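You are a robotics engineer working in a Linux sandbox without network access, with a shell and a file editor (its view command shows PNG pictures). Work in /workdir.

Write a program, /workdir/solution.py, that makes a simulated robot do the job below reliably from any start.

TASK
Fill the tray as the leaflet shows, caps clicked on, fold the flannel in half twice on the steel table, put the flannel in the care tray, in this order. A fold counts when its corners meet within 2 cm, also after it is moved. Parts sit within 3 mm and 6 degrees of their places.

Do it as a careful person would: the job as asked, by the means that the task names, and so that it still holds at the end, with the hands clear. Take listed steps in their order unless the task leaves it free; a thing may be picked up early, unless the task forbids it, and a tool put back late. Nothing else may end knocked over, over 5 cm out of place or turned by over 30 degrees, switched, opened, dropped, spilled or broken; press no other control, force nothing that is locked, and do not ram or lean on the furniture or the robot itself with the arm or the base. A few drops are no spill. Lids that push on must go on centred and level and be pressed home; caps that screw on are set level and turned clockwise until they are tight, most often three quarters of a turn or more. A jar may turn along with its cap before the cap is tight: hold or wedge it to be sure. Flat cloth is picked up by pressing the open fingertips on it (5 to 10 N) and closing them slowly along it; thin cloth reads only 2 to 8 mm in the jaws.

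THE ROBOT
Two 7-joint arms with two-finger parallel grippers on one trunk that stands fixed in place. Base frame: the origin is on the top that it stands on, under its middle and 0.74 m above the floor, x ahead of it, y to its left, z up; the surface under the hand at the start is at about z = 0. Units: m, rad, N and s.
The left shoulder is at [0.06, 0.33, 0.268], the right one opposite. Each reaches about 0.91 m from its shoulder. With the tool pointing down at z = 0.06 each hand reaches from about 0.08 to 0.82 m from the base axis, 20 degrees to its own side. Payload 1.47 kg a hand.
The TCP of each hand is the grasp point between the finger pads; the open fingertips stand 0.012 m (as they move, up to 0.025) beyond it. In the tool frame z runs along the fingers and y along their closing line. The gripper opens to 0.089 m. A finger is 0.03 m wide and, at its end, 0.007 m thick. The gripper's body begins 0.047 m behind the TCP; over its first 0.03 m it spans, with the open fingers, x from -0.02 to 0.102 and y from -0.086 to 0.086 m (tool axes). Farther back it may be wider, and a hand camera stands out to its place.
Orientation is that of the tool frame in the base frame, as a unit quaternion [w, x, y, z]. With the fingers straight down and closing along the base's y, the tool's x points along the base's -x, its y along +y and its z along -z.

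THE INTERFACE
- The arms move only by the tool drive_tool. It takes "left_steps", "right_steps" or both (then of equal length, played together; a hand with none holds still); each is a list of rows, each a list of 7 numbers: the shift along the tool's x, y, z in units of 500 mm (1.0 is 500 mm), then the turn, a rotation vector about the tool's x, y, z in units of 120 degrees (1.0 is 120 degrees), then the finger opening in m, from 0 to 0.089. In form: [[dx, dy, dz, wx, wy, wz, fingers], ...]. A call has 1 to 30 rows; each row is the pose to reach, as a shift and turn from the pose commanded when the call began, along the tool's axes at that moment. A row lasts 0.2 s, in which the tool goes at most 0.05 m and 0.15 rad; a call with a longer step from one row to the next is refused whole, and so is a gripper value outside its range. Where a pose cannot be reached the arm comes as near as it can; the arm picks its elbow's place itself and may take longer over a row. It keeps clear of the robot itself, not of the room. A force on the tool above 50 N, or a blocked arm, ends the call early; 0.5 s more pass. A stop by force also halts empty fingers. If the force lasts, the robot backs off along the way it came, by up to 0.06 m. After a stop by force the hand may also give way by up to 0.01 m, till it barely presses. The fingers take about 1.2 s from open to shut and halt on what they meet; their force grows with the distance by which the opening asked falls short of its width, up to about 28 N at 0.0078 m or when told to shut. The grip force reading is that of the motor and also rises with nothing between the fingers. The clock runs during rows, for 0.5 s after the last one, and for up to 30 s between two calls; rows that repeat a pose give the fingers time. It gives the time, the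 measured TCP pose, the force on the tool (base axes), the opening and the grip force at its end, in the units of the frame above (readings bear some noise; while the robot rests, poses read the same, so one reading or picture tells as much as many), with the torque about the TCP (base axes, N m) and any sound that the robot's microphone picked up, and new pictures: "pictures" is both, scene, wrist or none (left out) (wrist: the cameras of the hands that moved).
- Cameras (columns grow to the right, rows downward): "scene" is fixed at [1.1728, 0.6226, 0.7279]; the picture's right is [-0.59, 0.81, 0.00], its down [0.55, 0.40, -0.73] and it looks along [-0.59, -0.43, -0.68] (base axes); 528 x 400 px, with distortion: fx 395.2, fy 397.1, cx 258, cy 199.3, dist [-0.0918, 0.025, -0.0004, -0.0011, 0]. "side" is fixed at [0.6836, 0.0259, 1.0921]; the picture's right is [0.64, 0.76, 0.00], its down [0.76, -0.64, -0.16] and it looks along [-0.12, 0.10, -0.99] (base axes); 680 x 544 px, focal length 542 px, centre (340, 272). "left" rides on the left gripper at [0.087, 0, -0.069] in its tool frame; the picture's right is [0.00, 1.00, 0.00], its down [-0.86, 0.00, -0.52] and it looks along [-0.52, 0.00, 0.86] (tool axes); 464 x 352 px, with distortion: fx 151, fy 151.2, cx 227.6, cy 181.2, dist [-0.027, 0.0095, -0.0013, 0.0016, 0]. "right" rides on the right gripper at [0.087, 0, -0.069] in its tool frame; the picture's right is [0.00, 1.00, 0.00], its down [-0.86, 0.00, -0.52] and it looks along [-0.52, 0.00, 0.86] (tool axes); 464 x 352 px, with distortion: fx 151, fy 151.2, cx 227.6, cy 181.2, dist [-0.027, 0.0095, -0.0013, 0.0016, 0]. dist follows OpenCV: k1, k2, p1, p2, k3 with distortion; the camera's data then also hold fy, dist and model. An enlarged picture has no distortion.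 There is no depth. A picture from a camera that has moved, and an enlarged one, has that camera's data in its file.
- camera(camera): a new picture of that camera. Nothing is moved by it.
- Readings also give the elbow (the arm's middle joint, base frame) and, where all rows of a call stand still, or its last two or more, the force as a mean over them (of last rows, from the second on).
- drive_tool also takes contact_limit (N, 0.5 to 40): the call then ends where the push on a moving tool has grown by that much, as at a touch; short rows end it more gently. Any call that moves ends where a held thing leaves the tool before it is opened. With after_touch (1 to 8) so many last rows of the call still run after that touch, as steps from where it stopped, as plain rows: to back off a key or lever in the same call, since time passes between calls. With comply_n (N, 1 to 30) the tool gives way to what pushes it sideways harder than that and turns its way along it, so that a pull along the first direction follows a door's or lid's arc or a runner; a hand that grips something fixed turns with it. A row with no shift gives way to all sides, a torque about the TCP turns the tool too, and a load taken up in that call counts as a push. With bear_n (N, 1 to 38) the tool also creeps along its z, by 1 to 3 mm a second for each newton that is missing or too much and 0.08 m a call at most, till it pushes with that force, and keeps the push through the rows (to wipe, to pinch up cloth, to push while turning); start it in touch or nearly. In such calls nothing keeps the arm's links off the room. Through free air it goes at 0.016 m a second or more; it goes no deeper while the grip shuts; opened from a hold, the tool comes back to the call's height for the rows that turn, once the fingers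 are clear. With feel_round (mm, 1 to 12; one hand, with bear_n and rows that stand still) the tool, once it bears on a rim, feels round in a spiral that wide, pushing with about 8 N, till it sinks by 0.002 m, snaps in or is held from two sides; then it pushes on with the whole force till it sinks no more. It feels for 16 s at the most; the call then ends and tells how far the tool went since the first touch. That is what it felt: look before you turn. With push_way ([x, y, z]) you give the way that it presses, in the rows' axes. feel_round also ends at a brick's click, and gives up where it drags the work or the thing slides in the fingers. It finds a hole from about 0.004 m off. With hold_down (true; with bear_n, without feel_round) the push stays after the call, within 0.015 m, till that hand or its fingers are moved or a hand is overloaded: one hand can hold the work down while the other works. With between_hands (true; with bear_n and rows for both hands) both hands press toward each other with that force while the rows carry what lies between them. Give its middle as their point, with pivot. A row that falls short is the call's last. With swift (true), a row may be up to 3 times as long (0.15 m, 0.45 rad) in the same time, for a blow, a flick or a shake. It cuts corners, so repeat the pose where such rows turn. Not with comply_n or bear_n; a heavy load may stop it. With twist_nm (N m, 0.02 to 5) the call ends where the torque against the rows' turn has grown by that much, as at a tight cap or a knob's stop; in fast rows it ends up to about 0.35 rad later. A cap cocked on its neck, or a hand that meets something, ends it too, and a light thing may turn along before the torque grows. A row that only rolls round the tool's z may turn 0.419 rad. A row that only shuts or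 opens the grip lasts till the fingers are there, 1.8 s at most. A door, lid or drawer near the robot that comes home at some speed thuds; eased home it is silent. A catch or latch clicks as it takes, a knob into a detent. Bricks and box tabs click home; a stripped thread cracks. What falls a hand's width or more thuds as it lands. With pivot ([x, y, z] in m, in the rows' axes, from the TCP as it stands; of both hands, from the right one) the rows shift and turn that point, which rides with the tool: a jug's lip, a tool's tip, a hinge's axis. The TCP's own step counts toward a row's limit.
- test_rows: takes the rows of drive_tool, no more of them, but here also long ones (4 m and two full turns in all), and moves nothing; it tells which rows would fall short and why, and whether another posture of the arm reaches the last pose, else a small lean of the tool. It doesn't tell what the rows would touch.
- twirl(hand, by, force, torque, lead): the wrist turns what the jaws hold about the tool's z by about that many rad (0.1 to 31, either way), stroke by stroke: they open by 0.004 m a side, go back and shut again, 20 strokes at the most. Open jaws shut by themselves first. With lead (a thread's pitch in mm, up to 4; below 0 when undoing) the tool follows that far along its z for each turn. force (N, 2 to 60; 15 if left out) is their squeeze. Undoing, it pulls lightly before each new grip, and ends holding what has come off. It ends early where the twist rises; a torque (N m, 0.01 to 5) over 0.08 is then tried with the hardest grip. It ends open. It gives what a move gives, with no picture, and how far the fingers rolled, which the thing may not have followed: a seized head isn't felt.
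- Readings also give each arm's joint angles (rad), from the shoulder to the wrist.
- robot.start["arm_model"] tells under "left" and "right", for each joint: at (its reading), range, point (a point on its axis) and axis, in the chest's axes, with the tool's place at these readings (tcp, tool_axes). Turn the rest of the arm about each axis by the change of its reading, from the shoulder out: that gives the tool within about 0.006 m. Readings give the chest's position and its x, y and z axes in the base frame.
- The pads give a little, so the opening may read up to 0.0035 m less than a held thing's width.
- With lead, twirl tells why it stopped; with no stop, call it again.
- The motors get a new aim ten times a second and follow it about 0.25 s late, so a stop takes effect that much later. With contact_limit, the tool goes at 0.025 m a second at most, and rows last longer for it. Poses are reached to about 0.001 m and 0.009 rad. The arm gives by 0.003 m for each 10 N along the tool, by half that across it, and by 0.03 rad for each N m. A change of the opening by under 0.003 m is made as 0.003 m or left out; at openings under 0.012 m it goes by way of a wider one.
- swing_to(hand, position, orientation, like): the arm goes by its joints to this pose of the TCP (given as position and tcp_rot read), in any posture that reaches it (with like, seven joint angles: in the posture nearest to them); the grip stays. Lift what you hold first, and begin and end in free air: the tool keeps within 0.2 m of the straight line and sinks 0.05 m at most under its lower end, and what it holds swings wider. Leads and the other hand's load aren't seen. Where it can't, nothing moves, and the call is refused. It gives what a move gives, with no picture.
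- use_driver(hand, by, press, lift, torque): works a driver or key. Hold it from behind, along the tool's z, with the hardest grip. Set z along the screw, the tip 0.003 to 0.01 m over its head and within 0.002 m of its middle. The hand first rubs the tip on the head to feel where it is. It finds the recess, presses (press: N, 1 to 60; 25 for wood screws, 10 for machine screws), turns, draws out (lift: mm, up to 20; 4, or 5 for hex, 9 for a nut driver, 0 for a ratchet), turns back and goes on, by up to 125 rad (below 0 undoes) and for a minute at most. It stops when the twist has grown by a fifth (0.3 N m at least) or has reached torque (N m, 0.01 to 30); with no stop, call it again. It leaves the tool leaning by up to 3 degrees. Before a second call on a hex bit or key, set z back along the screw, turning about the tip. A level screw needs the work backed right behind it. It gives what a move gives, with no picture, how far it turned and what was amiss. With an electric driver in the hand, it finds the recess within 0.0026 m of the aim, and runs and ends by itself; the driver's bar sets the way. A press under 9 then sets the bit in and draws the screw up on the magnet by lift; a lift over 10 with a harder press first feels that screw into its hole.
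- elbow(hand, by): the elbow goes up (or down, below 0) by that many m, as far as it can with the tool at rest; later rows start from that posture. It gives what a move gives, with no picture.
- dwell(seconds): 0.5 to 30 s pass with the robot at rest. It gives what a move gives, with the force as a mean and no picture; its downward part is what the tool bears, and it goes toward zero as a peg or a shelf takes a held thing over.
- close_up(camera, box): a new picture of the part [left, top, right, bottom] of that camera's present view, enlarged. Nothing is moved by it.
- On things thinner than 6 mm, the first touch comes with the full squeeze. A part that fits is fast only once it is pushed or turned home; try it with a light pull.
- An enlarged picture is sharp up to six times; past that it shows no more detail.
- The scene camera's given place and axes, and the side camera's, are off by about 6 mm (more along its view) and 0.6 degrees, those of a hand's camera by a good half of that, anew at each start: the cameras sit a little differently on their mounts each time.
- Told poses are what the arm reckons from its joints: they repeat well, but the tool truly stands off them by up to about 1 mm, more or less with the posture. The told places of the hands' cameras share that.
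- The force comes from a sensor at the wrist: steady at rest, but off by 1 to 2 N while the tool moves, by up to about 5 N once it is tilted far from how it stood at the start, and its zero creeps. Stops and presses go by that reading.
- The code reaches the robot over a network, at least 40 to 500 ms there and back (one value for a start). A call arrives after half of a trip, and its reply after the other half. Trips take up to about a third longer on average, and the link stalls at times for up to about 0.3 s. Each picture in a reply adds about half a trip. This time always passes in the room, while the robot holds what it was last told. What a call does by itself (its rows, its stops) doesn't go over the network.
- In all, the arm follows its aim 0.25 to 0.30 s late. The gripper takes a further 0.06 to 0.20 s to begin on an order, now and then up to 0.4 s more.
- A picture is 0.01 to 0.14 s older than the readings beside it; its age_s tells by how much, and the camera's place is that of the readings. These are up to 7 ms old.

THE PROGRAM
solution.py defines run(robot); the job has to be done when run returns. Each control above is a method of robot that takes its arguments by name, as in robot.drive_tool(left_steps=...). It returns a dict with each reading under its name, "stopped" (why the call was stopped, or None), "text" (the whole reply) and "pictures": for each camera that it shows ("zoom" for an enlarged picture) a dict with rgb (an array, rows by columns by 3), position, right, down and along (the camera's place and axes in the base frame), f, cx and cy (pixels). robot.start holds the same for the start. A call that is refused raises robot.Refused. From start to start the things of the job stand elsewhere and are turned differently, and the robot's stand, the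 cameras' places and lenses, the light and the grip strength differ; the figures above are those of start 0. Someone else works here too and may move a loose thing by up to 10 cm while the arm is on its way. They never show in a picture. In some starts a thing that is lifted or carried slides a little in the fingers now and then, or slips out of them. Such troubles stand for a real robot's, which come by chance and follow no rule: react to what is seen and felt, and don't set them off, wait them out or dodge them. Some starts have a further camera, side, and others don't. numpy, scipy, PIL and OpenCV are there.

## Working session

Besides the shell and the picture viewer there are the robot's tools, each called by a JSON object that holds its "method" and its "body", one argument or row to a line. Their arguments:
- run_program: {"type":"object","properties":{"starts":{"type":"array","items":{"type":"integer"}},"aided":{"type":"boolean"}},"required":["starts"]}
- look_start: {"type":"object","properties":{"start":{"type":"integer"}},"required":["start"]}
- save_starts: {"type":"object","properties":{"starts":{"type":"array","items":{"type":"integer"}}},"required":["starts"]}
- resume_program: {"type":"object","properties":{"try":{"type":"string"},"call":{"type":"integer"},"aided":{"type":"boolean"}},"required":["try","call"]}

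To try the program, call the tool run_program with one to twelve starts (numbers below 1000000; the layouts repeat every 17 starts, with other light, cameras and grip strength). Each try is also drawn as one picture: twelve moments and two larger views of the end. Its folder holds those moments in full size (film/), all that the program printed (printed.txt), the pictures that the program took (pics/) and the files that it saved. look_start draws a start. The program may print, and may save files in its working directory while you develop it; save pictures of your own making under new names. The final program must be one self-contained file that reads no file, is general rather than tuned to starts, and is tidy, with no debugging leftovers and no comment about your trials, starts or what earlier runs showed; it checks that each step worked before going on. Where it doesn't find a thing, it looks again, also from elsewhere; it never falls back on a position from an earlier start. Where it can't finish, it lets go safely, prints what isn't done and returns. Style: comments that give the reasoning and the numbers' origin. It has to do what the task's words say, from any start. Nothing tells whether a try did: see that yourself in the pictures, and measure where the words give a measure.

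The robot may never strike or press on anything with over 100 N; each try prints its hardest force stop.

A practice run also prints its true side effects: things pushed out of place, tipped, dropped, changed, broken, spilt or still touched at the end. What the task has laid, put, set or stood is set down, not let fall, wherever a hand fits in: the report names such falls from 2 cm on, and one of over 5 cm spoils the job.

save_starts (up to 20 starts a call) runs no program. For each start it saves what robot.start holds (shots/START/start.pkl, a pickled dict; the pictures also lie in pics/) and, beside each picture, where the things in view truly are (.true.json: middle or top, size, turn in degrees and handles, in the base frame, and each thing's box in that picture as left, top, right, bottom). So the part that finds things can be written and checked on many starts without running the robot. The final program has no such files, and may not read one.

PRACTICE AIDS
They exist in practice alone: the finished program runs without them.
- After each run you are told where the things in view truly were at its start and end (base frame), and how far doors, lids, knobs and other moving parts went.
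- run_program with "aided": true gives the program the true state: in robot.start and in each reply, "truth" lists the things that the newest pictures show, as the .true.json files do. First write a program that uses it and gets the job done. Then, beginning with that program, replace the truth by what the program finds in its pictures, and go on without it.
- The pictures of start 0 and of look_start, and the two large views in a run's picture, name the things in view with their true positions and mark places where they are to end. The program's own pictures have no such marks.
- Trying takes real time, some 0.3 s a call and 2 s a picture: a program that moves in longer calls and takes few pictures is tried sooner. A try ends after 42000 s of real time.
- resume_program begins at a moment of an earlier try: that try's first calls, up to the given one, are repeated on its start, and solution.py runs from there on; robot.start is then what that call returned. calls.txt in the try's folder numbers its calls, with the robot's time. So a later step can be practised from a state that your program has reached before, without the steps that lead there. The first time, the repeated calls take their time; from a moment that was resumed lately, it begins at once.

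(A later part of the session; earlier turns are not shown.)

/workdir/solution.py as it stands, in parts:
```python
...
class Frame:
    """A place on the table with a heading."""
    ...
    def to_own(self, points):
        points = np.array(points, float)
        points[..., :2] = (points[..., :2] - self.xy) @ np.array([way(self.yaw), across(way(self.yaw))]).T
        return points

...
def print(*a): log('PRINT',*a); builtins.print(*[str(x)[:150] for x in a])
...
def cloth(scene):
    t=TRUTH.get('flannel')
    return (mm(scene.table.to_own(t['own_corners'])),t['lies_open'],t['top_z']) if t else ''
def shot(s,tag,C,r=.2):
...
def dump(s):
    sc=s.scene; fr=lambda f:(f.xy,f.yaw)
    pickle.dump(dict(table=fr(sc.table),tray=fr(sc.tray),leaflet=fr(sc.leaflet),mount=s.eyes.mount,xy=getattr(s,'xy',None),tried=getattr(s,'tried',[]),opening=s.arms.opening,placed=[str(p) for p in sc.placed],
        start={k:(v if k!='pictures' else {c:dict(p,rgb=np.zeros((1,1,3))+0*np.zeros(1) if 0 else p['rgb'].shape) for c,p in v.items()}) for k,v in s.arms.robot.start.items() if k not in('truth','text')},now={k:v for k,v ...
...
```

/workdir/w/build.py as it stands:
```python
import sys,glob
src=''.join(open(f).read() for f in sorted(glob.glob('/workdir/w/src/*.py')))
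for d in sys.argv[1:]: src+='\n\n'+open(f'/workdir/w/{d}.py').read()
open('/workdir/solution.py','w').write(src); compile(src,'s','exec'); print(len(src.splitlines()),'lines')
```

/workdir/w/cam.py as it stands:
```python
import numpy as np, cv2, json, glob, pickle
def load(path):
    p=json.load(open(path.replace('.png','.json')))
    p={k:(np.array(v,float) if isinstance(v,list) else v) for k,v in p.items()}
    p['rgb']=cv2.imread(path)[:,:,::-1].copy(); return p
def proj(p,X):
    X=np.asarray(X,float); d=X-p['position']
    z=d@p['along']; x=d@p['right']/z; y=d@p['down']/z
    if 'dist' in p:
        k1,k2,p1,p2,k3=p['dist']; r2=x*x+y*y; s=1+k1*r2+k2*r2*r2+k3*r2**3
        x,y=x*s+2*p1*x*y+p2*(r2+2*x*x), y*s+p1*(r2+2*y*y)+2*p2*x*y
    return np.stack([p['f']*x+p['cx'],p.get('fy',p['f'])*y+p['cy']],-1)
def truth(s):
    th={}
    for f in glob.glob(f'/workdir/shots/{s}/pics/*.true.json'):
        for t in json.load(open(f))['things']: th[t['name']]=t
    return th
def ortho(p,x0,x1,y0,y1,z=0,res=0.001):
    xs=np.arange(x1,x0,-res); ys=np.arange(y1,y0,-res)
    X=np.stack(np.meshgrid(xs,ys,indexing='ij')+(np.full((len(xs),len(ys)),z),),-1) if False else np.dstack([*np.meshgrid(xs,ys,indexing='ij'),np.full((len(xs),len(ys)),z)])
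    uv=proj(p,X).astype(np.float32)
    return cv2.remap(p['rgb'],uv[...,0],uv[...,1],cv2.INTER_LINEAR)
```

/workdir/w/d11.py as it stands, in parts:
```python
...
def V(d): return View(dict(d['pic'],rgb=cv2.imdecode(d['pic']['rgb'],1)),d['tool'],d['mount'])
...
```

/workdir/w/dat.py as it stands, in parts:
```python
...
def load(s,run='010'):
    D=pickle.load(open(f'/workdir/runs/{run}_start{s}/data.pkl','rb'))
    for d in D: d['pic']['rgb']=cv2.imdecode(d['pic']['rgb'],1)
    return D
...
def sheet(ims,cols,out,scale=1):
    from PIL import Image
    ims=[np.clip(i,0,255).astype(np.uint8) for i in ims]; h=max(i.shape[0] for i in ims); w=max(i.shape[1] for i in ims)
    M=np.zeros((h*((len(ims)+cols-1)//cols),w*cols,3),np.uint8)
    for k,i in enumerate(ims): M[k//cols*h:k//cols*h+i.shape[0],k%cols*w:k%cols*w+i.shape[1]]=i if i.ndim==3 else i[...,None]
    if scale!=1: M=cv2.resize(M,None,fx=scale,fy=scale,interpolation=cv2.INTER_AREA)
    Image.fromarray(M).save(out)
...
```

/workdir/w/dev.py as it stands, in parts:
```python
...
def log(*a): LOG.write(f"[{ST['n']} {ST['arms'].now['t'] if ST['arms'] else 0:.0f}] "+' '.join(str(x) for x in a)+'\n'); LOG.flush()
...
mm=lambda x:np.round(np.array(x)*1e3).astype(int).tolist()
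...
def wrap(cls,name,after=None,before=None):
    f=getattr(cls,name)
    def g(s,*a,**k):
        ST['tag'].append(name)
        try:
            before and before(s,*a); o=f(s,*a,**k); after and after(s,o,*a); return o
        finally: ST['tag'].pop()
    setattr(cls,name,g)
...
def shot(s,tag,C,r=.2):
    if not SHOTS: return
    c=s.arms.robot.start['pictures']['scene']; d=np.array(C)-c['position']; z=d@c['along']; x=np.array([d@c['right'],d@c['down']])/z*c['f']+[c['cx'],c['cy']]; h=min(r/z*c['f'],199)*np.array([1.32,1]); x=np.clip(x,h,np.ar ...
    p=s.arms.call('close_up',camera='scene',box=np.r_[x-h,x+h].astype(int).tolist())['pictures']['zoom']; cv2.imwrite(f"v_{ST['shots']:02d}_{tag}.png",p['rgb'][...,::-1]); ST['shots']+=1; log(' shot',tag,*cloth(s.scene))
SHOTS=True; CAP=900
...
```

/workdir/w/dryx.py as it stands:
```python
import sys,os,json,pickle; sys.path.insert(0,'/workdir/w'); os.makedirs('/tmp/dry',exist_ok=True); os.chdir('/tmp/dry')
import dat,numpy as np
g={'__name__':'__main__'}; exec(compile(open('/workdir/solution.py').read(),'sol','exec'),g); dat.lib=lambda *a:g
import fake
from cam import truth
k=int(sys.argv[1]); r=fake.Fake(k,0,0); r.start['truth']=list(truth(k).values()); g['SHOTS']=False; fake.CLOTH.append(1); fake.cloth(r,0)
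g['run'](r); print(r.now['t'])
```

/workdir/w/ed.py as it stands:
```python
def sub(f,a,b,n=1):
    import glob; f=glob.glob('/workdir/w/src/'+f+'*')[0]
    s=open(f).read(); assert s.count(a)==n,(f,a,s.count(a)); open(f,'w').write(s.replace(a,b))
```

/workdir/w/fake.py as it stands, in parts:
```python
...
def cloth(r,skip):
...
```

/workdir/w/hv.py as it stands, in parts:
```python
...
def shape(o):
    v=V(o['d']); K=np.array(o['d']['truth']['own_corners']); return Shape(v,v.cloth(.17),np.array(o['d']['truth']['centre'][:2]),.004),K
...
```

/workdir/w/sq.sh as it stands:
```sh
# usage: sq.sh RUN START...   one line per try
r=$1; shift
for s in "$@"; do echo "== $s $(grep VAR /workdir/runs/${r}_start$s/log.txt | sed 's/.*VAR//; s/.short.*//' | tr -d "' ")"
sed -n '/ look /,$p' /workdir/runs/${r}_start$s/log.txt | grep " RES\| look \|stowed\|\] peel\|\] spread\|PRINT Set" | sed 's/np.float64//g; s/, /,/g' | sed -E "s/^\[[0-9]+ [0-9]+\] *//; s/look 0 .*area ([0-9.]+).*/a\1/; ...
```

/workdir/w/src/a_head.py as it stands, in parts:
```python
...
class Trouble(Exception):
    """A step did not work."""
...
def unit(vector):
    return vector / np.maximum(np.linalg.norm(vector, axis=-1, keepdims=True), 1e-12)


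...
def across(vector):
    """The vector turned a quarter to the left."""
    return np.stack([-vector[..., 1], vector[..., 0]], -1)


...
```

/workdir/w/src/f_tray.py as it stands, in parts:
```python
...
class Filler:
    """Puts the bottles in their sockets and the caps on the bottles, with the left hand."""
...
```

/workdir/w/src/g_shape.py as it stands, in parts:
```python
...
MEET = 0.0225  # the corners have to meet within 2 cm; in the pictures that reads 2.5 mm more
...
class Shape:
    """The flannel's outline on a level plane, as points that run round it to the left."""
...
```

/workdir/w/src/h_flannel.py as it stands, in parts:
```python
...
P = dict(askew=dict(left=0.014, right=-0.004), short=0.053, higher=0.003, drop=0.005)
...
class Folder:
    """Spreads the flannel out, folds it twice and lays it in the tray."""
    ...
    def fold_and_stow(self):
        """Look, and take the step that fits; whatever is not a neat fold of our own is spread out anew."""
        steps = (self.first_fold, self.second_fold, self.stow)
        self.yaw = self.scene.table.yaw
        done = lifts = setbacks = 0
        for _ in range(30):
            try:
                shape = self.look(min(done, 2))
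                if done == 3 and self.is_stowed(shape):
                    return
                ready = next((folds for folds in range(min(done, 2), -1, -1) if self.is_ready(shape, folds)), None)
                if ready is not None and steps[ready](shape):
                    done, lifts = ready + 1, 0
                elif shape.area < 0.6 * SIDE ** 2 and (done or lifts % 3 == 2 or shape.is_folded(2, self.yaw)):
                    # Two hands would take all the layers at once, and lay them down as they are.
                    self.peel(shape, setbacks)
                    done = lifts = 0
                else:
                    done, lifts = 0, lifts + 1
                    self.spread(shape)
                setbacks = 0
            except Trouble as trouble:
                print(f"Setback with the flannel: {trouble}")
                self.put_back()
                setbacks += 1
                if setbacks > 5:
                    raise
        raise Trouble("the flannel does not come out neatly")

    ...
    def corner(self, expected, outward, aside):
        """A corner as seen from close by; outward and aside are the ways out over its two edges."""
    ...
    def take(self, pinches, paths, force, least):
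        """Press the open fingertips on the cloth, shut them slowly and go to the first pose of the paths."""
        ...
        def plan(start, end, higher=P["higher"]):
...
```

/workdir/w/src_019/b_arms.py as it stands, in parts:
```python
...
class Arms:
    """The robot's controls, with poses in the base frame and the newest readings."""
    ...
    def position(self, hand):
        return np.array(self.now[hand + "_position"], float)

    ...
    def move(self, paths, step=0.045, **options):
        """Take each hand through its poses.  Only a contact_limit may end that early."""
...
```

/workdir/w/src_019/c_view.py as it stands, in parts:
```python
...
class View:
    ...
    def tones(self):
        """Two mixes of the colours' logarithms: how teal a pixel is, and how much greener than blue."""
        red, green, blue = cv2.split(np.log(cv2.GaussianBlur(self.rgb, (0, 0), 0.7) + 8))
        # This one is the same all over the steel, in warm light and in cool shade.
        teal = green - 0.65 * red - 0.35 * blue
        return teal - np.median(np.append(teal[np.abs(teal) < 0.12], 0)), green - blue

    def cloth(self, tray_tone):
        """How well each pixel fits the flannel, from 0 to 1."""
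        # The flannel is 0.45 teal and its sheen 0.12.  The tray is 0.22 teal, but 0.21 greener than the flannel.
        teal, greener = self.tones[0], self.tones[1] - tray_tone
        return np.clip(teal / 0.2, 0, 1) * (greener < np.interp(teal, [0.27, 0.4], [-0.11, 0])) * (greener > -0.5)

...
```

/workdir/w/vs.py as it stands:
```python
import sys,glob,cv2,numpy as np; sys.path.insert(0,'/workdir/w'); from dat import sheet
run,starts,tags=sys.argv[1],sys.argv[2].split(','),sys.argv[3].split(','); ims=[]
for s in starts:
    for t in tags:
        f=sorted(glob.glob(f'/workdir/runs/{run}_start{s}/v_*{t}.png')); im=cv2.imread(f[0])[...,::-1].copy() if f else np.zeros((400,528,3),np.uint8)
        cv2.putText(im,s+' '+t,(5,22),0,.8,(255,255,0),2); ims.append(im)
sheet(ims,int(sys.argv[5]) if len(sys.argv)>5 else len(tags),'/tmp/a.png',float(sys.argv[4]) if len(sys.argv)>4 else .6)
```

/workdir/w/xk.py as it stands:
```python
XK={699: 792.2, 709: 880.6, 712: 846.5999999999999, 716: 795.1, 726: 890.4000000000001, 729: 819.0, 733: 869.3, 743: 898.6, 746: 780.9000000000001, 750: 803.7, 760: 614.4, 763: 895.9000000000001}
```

```bash
cd /workdir/w; cat d11.py; cat st.py; python3 vs.py 021 760,733,716,763 over,laid .6 4 >/dev/null; python3 - <<'E'
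import glob,cv2,numpy as np,pickle
from dat import sheet
ims=[]
for s in (760,733,716,763):
    D=pickle.load(open(f'/workdir/runs/021_start{s}/data.pkl','rb'))
    d=[d for d in D if 'second_fold' in d['tag']][-1]
    im=cv2.imdecode(d['pic']['rgb'],1).copy(); cv2.putText(im,str(s),(5,22),0,.8,(255,255,0),2); ims.append(im)
for s in (760,733,716,763):
    f=sorted(glob.glob(f'/workdir/runs/021_start{s}/v_*over.png'))[0]; ims.append(cv2.resize(cv2.imread(f)[...,::-1],ims[0].shape[1::-1]))
for s in (760,733,716,763):
    f=sorted(glob.glob(f'/workdir/runs/021_start{s}/v_*laid.png'))[1]; ims.append(cv2.resize(cv2.imread(f)[...,::-1],ims[0].shape[1::-1]))
sheet(ims,4,'/tmp/a.png',.85)
E
```

```text
from dat import *
g=lib(); globals().update({k:v for k,v in g.items() if k!='__name__'})
def L(s,run='011'): return pickle.load(open(f'/workdir/runs/{run}_start{s}/data.pkl','rb'))
def V(d): return View(dict(d['pic'],rgb=cv2.imdecode(d['pic']['rgb'],1)),d['tool'],d['mount'])
def ttray(d): t=d['truth']['care tray']; return Tray(np.array(t['centre'][:2]),rad(t['yaw']))
def draw(im,v,pts,c=(255,0,255)):
    for u in v.project(pts): cv2.circle(im,tuple(np.clip(u,-99,999).astype(int)),0,c,-1)
    return im
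from d11 import *
class Rob:
    class Refused(Exception): pass
def state(run,s,n):
    S=pickle.load(open(f'/workdir/runs/{run}_start{s}/state_{n}.pkl','rb')); r=Rob(); r.start=S['start']; arms=Arms(r); arms.now=S['now']; sc=Scene()
    sc.table=Frame(*S['table']); sc.tray=Tray(*S['tray']); sc.leaflet=Leaflet(*S['leaflet']); pi=Pilot(arms,sc); sc.placed=[p for p in PARTS if str(p) in S['placed']]
    return Folder(arms,None,sc,pi,None)
class Sh:
    def __init__(s,c): s.c=c; s.middle=c.mean(0)
    def corners(s,y): return s.c
```

View /tmp/a.png

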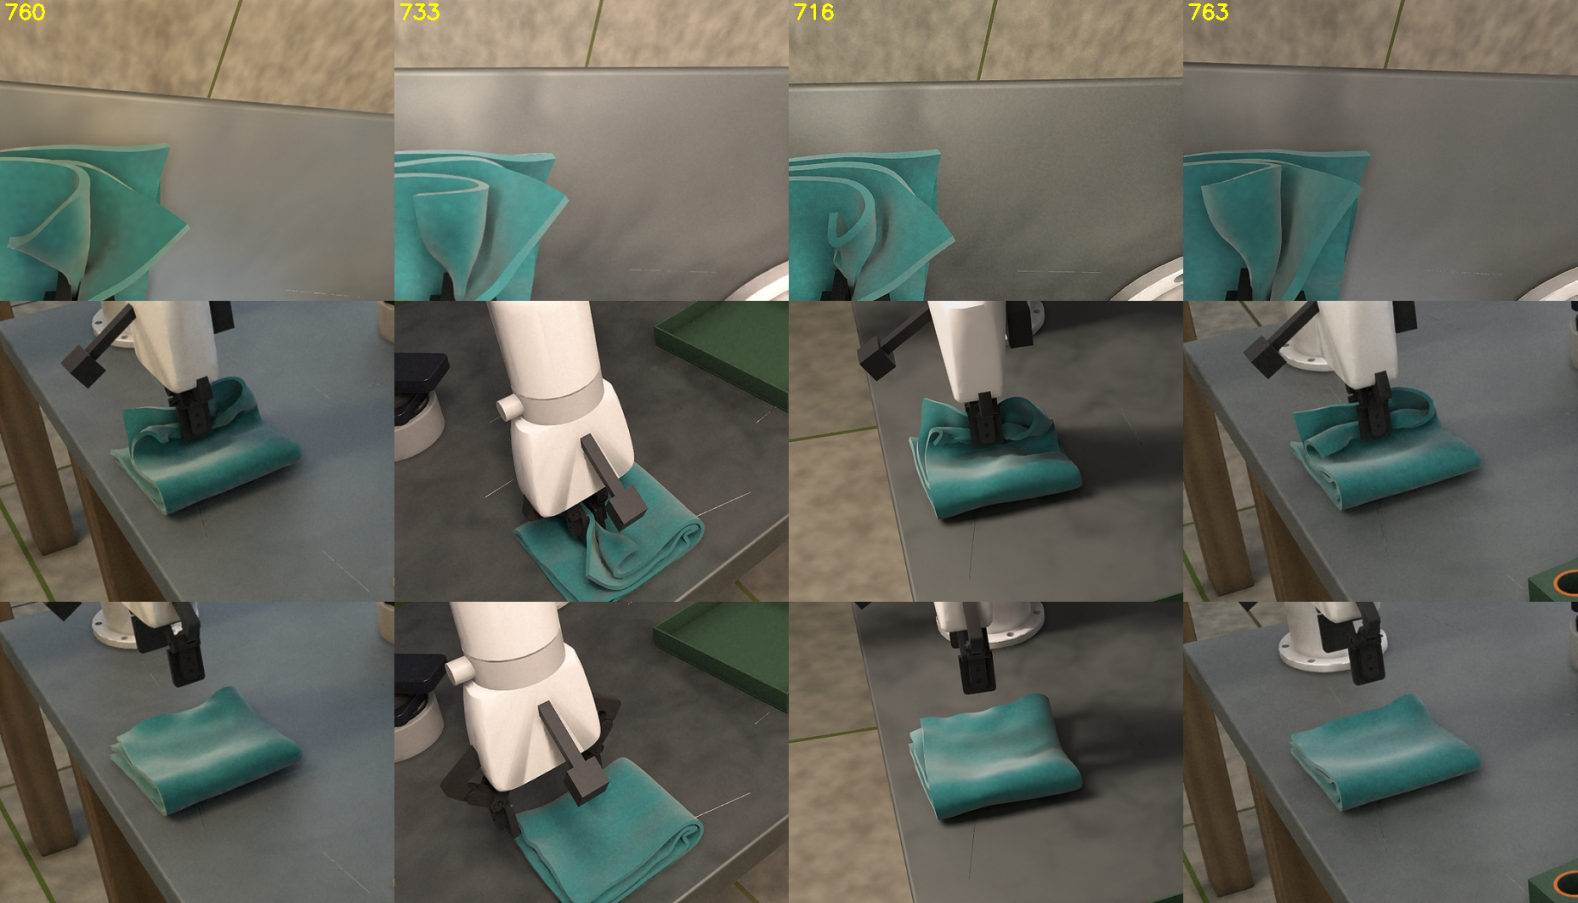

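```bash
cd /workdir/w; ls -d ../runs/020* 2>/dev/null | head -3; stat -c '%y %n' xk.py ../runs/021_start{699,716,763}/{log.txt,solution.py} | cut -c12-19,36-; python3 build.py >/dev/null; python3 - <<'E'
from d11 import *
import glob,re
np.set_printoptions(precision=1,suppress=True,linewidth=200)
R=[]
for f in sorted(glob.glob('/workdir/runs/0[12][189]_start*/data.pkl')):
    if '011_' in f: continue
    D=pickle.load(open(f,'rb')); S=sorted(glob.glob(f.replace('data.pkl','state_*.pkl')))
    if not S: continue
    T=Frame(*pickle.load(open(S[0],'rb'))['table'])
    tone=None
    for i,d in enumerate(D):
        if 'second_fold' not in d['tag'] or 'corner' not in d['tag']: continue
        K=np.array(d['truth']['flannel']['own_corners']); k=T.to_own(K)
        if (k[:,2]>.03).sum()<2 or np.ptp(k[:,0])>.12: continue
        low=k[np.argsort(k[:,2])[:2]]; v=V(d)
        R.append((f[14:26],v,T,low,K[np.argsort(k[:,2])[:2]]))
print(len(R)); pickle.dump([(a,T.xy,T.yaw,l) for a,_,T,l,_ in R],open('/tmp/x.pkl','wb'))
import inspect; print(open('/workdir/w/src/c_view.py').read().split('def cloth')[1][:700])
E
```

```text
23:38:41 xk.py
00:33:55 ../runs/021_start699/log.txt
23:42:26 ../runs/021_start699/solution.py
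00:38:01 ../runs/021_start716/log.txt
23:42:14 ../runs/021_start716/solution.py
00:33:31 ../runs/021_start763/log.txt
23:42:26 ../runs/021_start763/solution.py
60
(self, tray_tone):
        """How well each pixel fits the flannel, from 0 to 1."""
        # The flannel is 0.45 teal and its sheen 0.12.  The tray is 0.22 teal, but 0.21 greener than the flannel.
        teal, greener = self.tones[0], self.tones[1] - tray_tone
        return np.clip(teal / 0.2, 0, 1) * (greener < np.interp(teal, [0.27, 0.4], [-0.11, 0])) * (greener > -0.5)

    def edges(self, blur):
        """The colour gradient's outer product (xx, xy, yy); roots even out light and shade."""
        if blur not in self.gradients:
            soft = cv2.GaussianBlur(np.sqrt(self.rgb / 255), (0, 0), blur)
            dx, dy = (cv2.Sobel(soft, cv2.CV_32F, *order, scale=blur / 3.2) for orde
```

```bash
cd /workdir/w; cat > ce.py <<'E'
from d11 import *
import glob,re
np.set_printoptions(precision=1,suppress=True,linewidth=200)
R=[]
for f in sorted(glob.glob('/workdir/runs/0[12][189]_start*/data.pkl')):
    if '011_' in f: continue
    D=pickle.load(open(f,'rb')); S=sorted(glob.glob(f.replace('data.pkl','state_*.pkl')))
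    if not S: continue
    T=Frame(*pickle.load(open(S[0],'rb'))['table'])
    for i,d in enumerate(D):
        if 'second_fold' not in d['tag']: continue
        if 'corner' not in d['tag']:
            continue
        K=np.array(d['truth']['flannel']['own_corners']); k=T.to_own(K)
        if np.ptp(k[:,0])>.12: ahead=None; j=np.argsort(k[:,0]); ahead=unit((K[j[:2]].mean(0)-K[j[2:]].mean(0))[:2]); continue
        low=K[np.argsort(k[:,2])[:2]][:,:2]; v=V(d); tone=np.median(v.tones[1][v.tones[0]>.35])+.21
        aside=across(ahead); c=(low@ahead).max()*ahead+(low@aside).max()*aside
        try: sh=Shape(v,v.cloth(tone),c,.008)
        except Trouble: continue
        R.append((f[14:26],np.array([ahead,aside])@(sh.points-c).T,(low-c)@np.array([ahead,aside]).T))
pickle.dump(R,open('/tmp/ce.pkl','wb'))
E
python3 ce.py; python3 - <<'E'
import pickle,numpy as np
np.set_printoptions(precision=1,suppress=True,linewidth=200)
R=pickle.load(open('/tmp/ce.pkl','rb')); E=[]
for n,(x,y),low in R:
    ok=np.abs(x-.0)<.04; row=[]
    for lo,hi,q in ((.015,.041,50),(.004,.012,50),(.004,.05,10),(.004,.05,20),(.006,.07,10),(.006,.07,25)):
        e=x[ok&(y<-lo)&(y>-hi)&(x>-.02)]; row.append(np.percentile(e,q)*1e3 if len(e) else np.nan)
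    E.append(row)
    if np.abs(row).max()>5: print(n,np.array(row),low.ravel()*1e3)
E=np.array(E); print(len(E),np.nanmean(E,0),np.nanstd(E,0),np.nanmax(np.abs(E-np.nanmedian(E,0)),0))
E
```

```text
018_start556 [  2.   -6.7 -10.6  -5.1  -7.1   0.6] [-12.2   0.   -0.   -9.2]
018_start580 [ 2.4 -4.5 -7.9 -2.3 -4.1  2.1] [-10.9  -0.   -0.   -7.4]
018_start580 [ 4.1 -3.4 -6.6 -0.8 -2.8  3.8] [-10.1  -0.    0.   -5.3]
018_start580 [ 4.1 -2.8 -7.  -1.2 -3.2  3.8] [-10.8  -0.    0.   -6. ]
018_start593 [ 1.7 -1.4 -6.4 -0.4 -2.6  1.2] [-10.6   0.   -0.   -5. ]
018_start593 [ 0.9 -2.1 -7.1 -1.1 -1.5 -0.2] [-11.3   0.    0.   -5.7]
018_start593 [ 1.2 -0.2 -5.2  0.5  0.1  0.4] [-10.6   0.   -0.   -5. ]
018_start597 [  3.1  -8.  -10.9  -4.4  -5.    1.3] [-12.    0.   -0.   -9.1]
018_start597 [  3.8  -7.  -10.1  -3.4  -5.8   0.7] [-12.    0.   -0.   -9.1]
018_start597 [  3.4 -11.7 -11.1  -4.8  -7.    1.2] [-12.1   0.   -0.  -10.5]
018_start607 [  2.2  -7.  -10.   -4.4  -6.4  -1.4] [-12.7   0.   -0.  -11.3]
018_start607 [  1.1 -10.1  -9.6  -4.3  -6.1  -3.8] [-12.   0.  -0. -12.]
018_start607 [ 1.6 -9.  -9.  -4.1 -6.7 -4.9] [-10.6   0.   -0.  -12. ]
019_start681 [4.7 5.1 3.6 3.8 3.6 4.3] [ 0.  -2.1 -0.6 -0. ]
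021_start733 [6.9 0.8 0.9 3.3 0.9 3.4] [ 0.  -0.7 -0.7  0. ]
021_start733 [9.7 0.4 0.4 1.4 0.9 3.5] [-0.   0.  -1.4 -0. ]
021_start760 [7.9 3.8 3.4 3.8 3.5 5.1] [-0.  -2.2 -0.6  0. ]
021_start760 [7.5 4.4 3.9 4.2 4.  5. ] [-0.  -2.2 -0.6  0. ]
74 [ 2.  -0.5 -1.7 -0.1 -0.6  1. ] [2.2 3.3 3.6 2.2 2.6 2.1] [ 7.8 11.4 10.2  4.9  6.9  6.1]
```

```bash
cd /workdir/w; N=40 bash sq.sh 019 687 694 682 685 688 693 690 | cut -c1-900
```

```text
== 687 
a0.24|spread|a0.94|spread|a0.95|spread|a0.47|spread|a0.87|spread|a0.50|peel|!slipl9|a0.39|peel|a0.36|spread|a0.45|spread|a0.99|F1 [[14,-6,12],[-8,-9,16]] u96|l1[290,150,301,147]|
== 694 
a0.23|spread|a0.98|F1 [[18,4,4],[-13,6,14]] u95|l1[290,145,303,151]|peel|a0.41|spread|a0.58|spread|a0.71|spread|a0.42|spread|!slipl15|a0.40|spread|
== 682 
a0.38|spread|a0.99|F1 [[12,5,8],[-6,6,19]] u23|l1[287,147,304,152]|peel|a0.52|spread|a0.99|F1 [[18,5,4],[-4,4,10]] u20|l1[290,145,302,148]|F2 [[-4,4,5],[8,1,14],[2,-6,19]] max 13 u17|l2[148,150,149,148] m13|stow [[3,8,5],[13,3,11],[4,-2,20]] max 13 u414|l2[155,152,148,155] m14|
== 685 
a0.25|spread|a0.97|spread|a1.00|F1 [[19,9,10],[-5,-2,14]] u100|l1[292,147,303,146]|F2 [[-4,1,6],[1,2,12],[-11,1,26]] max 11 u69|l2[150,151,148,150] m17|stow [[7,-1,5],[12,1,11],[-4,2,27]] max 16 u484|l2[160,154,149,154] m20|
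== 688 
a0.23|spread|a0.98|F1 [[21,1,10],[-9,-4,12]] u89|l1[291,148,297,145]|F2 [[-9,-1,5],[3,-3,7],[6,-2,13]] max 16 u71|l2[147,155,150,150] m13|stow [[-1,-3,5],[10,-3,7],[14,-4,12]] max 16 u653|l2[150,148,153,164] m14|
== 693 
a0.37|spread|a0.99|F1 [[16,1,7],[-1,-3,18]] u33|l1[291,147,302,146]|F2 [[-3,0,6],[3,-6,11],[-8,-6,20]] max 11 u14|l2[147,151,147,149] m18|stow [[-5,2,6],[0,-4,11],[-13,-2,19]] max 13 u419|l2[151,151,148,156] m20|
== 690 
a0.36|spread|a0.98|F1 [[9,3,7],[-6,10,11]] u92|l1[289,144,304,153]|F2 [[-6,11,6],[-6,9,13],[-20,8,20]] max 22 u59|l2[148,151,149,148] m21|stow [[-4,13,4],[-3,7,13],[-18,10,20]] max 21 u662|l2[152,153,152,153] m21|
```

```bash
cd /workdir/w; python3 - <<'E'
from ed import sub
sub('h_','''        end = x[(np.abs(y + 0.028) < 0.013) & (np.abs(x - 0.01) < 0.045)]
        side = y[(np.abs(x - np.median(end) + 0.018) < 0.01) & (np.abs(y) < 0.03)] if len(end) else end
        if min(len(end), len(side)) < 4:
            raise Trouble("its corner is not where it was")
        return expected + np.median(end) * outward + np.median(side) * aside
''','''        end, side = 0.0, 0.0
        for near in (0.015, 0.005):
            # A corner that is held above it may hide much of the end, and only ever looks farther out.
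            ends = x[(side - y > near) & (side - y < 0.055) & (np.abs(x - end) < 0.045)]
            end = np.percentile(ends, 20) if len(ends) else end
            sides = y[(np.abs(x - end + 0.018) < 0.01) & (np.abs(y) < 0.03)]
            if min(len(ends), len(sides)) < 4:
                raise Trouble("its corner is not where it was")
            side = np.median(sides)
        return expected + end * outward + side * aside
''')
sub('h_','P = dict(askew=dict(left=0.014, right=-0.004), short=0.053, higher=0.003, drop=0.005)','P = dict(askew=dict(left=0.017, right=-0.004), short=0.053, higher=0.003, drop=0.006, late=0.013)')
sub('h_','(0.048 if hand == "left" else 0.04)','(0.052 if hand == "left" else 0.042)')
sub('h_','- 0.072 * aside, yaw, 0.075','- 0.071 * aside, yaw, 0.075')
sub('h_','''        self.arms.move({"left": path[1:]}, 0.025)
        higher = P["higher"]
''','''        self.arms.move({"left": path[1:2]}, 0.025)
        end = self.corner(end - P["late"] * ahead, ahead, aside) + P["late"] * ahead
        self.arms.move({"left": plan(start, end)[2][1:]}, 0.025)
        higher = P["higher"]
''')
sub('h_','''        spot = corner - 0.052 * outward - 0.06 * aside''','''        spot = corner - 0.046 * outward - 0.045 * aside''')
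sub('h_','0.056, -outward, 0.011)','0.062, -outward, 0.012)')
sub('h_','+ 0.022 * drawn + 0.015 * across(drawn)','+ 0.025 * drawn + 0.028 * across(drawn)')
sub('h_','self.take({"left": pinch}, {"left": path}, 10, 0.008)','self.take({"left": pinch}, {"left": path}, 20, 0.008)')
E
cat > x6.py <<'E'
CAP=640; MEET=.04
def setup(robot):
    Filler.fill=lambda s:None; n=[0]; _st=Folder.is_stowed; _mv=Arms.move; _rd=Folder.is_ready
    def st(s,sh): n[0]+=1; log('stowed',_st(s,sh)); return n[0]>1 or s.arms.now['t']>360
    Folder.is_stowed=st
    def mv(a,paths,*r,**k):
        if ST['tag'][-1:]!=['second_fold'] or not ST['f'].taken: return _mv(a,paths,*r,**k)
        for p in paths['left']:
            o=_mv(a,{'left':[p]},*r,**k); f=ST['f']; shot(f,'arc',a.position('left')*[1,1,.3],.17) if SHOTS else 0
            if 'order' in ST: log(' WP',mm(f.scene.table.to_own(a.position('left'))),mm(f.scene.table.to_own(TRUTH['flannel']['own_corners'])[ST['order']][[2,1]]))
        return o
    Arms.move=mv; wrap(Folder,'look',before=lambda s,*a:ST.update(f=s))
E
python3 build.py dev x6;  for s in 699 709; do timeout 200 python3 dryx.py $s 2>&1 | tail -2 | cut -c1-200; grep "corner\|PRINT\|take\|peel\|stowed" /tmp/dry/log.txt | cut -c1-110 | tail -22; done
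```

```text
2193 lines
Done: the tray is filled and the folded flannel lies in it.
393.60000000000025
[73 133]  take ['first_fold'] {'left': (0.012, [273, 262, 55], 0.0), 'right': (0.012, [50, 262, 55], 0.0)}
[82 152]  corner [313, 29] -> [312, 30]
[87 162]  take ['second_fold'] {'left': (0.012, [257, 100, 101], 0.0)}
[89 164]  corner [35, 29] -> [12, 30]
[94 169]  corner [-1, 30] -> [12, 30]
[96 170]  corner [12, 30] -> [12, 30]
[106 186]  corner [-6, 31] -> [-8, 30]
[111 197]  take ['stow'] {'left': (0.012, [63, 75, 75], 0.0)}
[119 217] stowed True
[119 217] peel
[125 230]  take ['draw_out'] {'left': (0.012, [500, 238, 90], 0.0)}
[143 268]  take ['draw_out'] {'right': (0.012, [250, 47, 90], 0.0), 'left': (0.012, [251, 325, 90], 0.0)}
[160 307]  take ['first_fold'] {'left': (0.012, [272, 262, 55], 0.0), 'right': (0.012, [49, 262, 55], 0.0)}
[169 326]  corner [312, 29] -> [312, 30]
[174 337]  take ['second_fold'] {'left': (0.012, [257, 100, 102], 0.0)}
[176 338]  corner [35, 29] -> [11, 30]
[181 343]  corner [-2, 30] -> [12, 30]
[183 345]  corner [12, 30] -> [12, 30]
[194 363]  corner [-8, 31] -> [-8, 30]
[199 374]  take ['stow'] {'left': (0.012, [63, 75, 75], 0.0)}
[207 393] stowed True
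[207 393] PRINT Done: the tray is filled and the folded flannel lies in it.
Done: the tray is filled and the folded flannel lies in it.
394.5000000000004
[71 133]  take ['first_fold'] {'left': (0.012, [351, 262, 55], 0.0), 'right': (0.012, [128, 262, 55], 0.0)}
[80 152]  corner [391, 29] -> [390, 30]
[85 163]  take ['second_fold'] {'left': (0.012, [305, 100, 55], 0.0)}
[87 165]  corner [82, 29] -> [90, 30]
[92 169]  corner [77, 30] -> [90, 30]
[94 171]  corner [90, 30] -> [90, 30]
[104 187]  corner [71, 31] -> [70, 30]
[109 198]  take ['stow'] {'left': (0.012, [141, 75, 75], 0.0)}
[117 218] stowed True
[117 218] peel
[124 234]  take ['draw_out'] {'left': (0.012, [566, 277, 90], 0.0)}
[142 272]  take ['draw_out'] {'right': (0.012, [329, 47, 90], 0.0), 'left': (0.012, [329, 324, 90], 0.0)}
[157 310]  take ['first_fold'] {'left': (0.012, [351, 262, 55], 0.0), 'right': (0.012, [128, 262, 55], 0.0)}
[166 329]  corner [391, 29] -> [390, 30]
[171 340]  take ['second_fold'] {'left': (0.012, [305, 100, 55], 0.0)}
[173 341]  corner [82, 29] -> [90, 30]
[178 346]  corner [77, 30] -> [90, 30]
[180 347]  corner [90, 30] -> [90, 30]
[190 364]  corner [71, 31] -> [70, 30]
[195 375]  take ['stow'] {'left': (0.012, [141, 75, 75], 0.0)}
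[203 394] stowed True
[203 394] PRINT Done: the tray is filled and the folded flannel lies in it.
```

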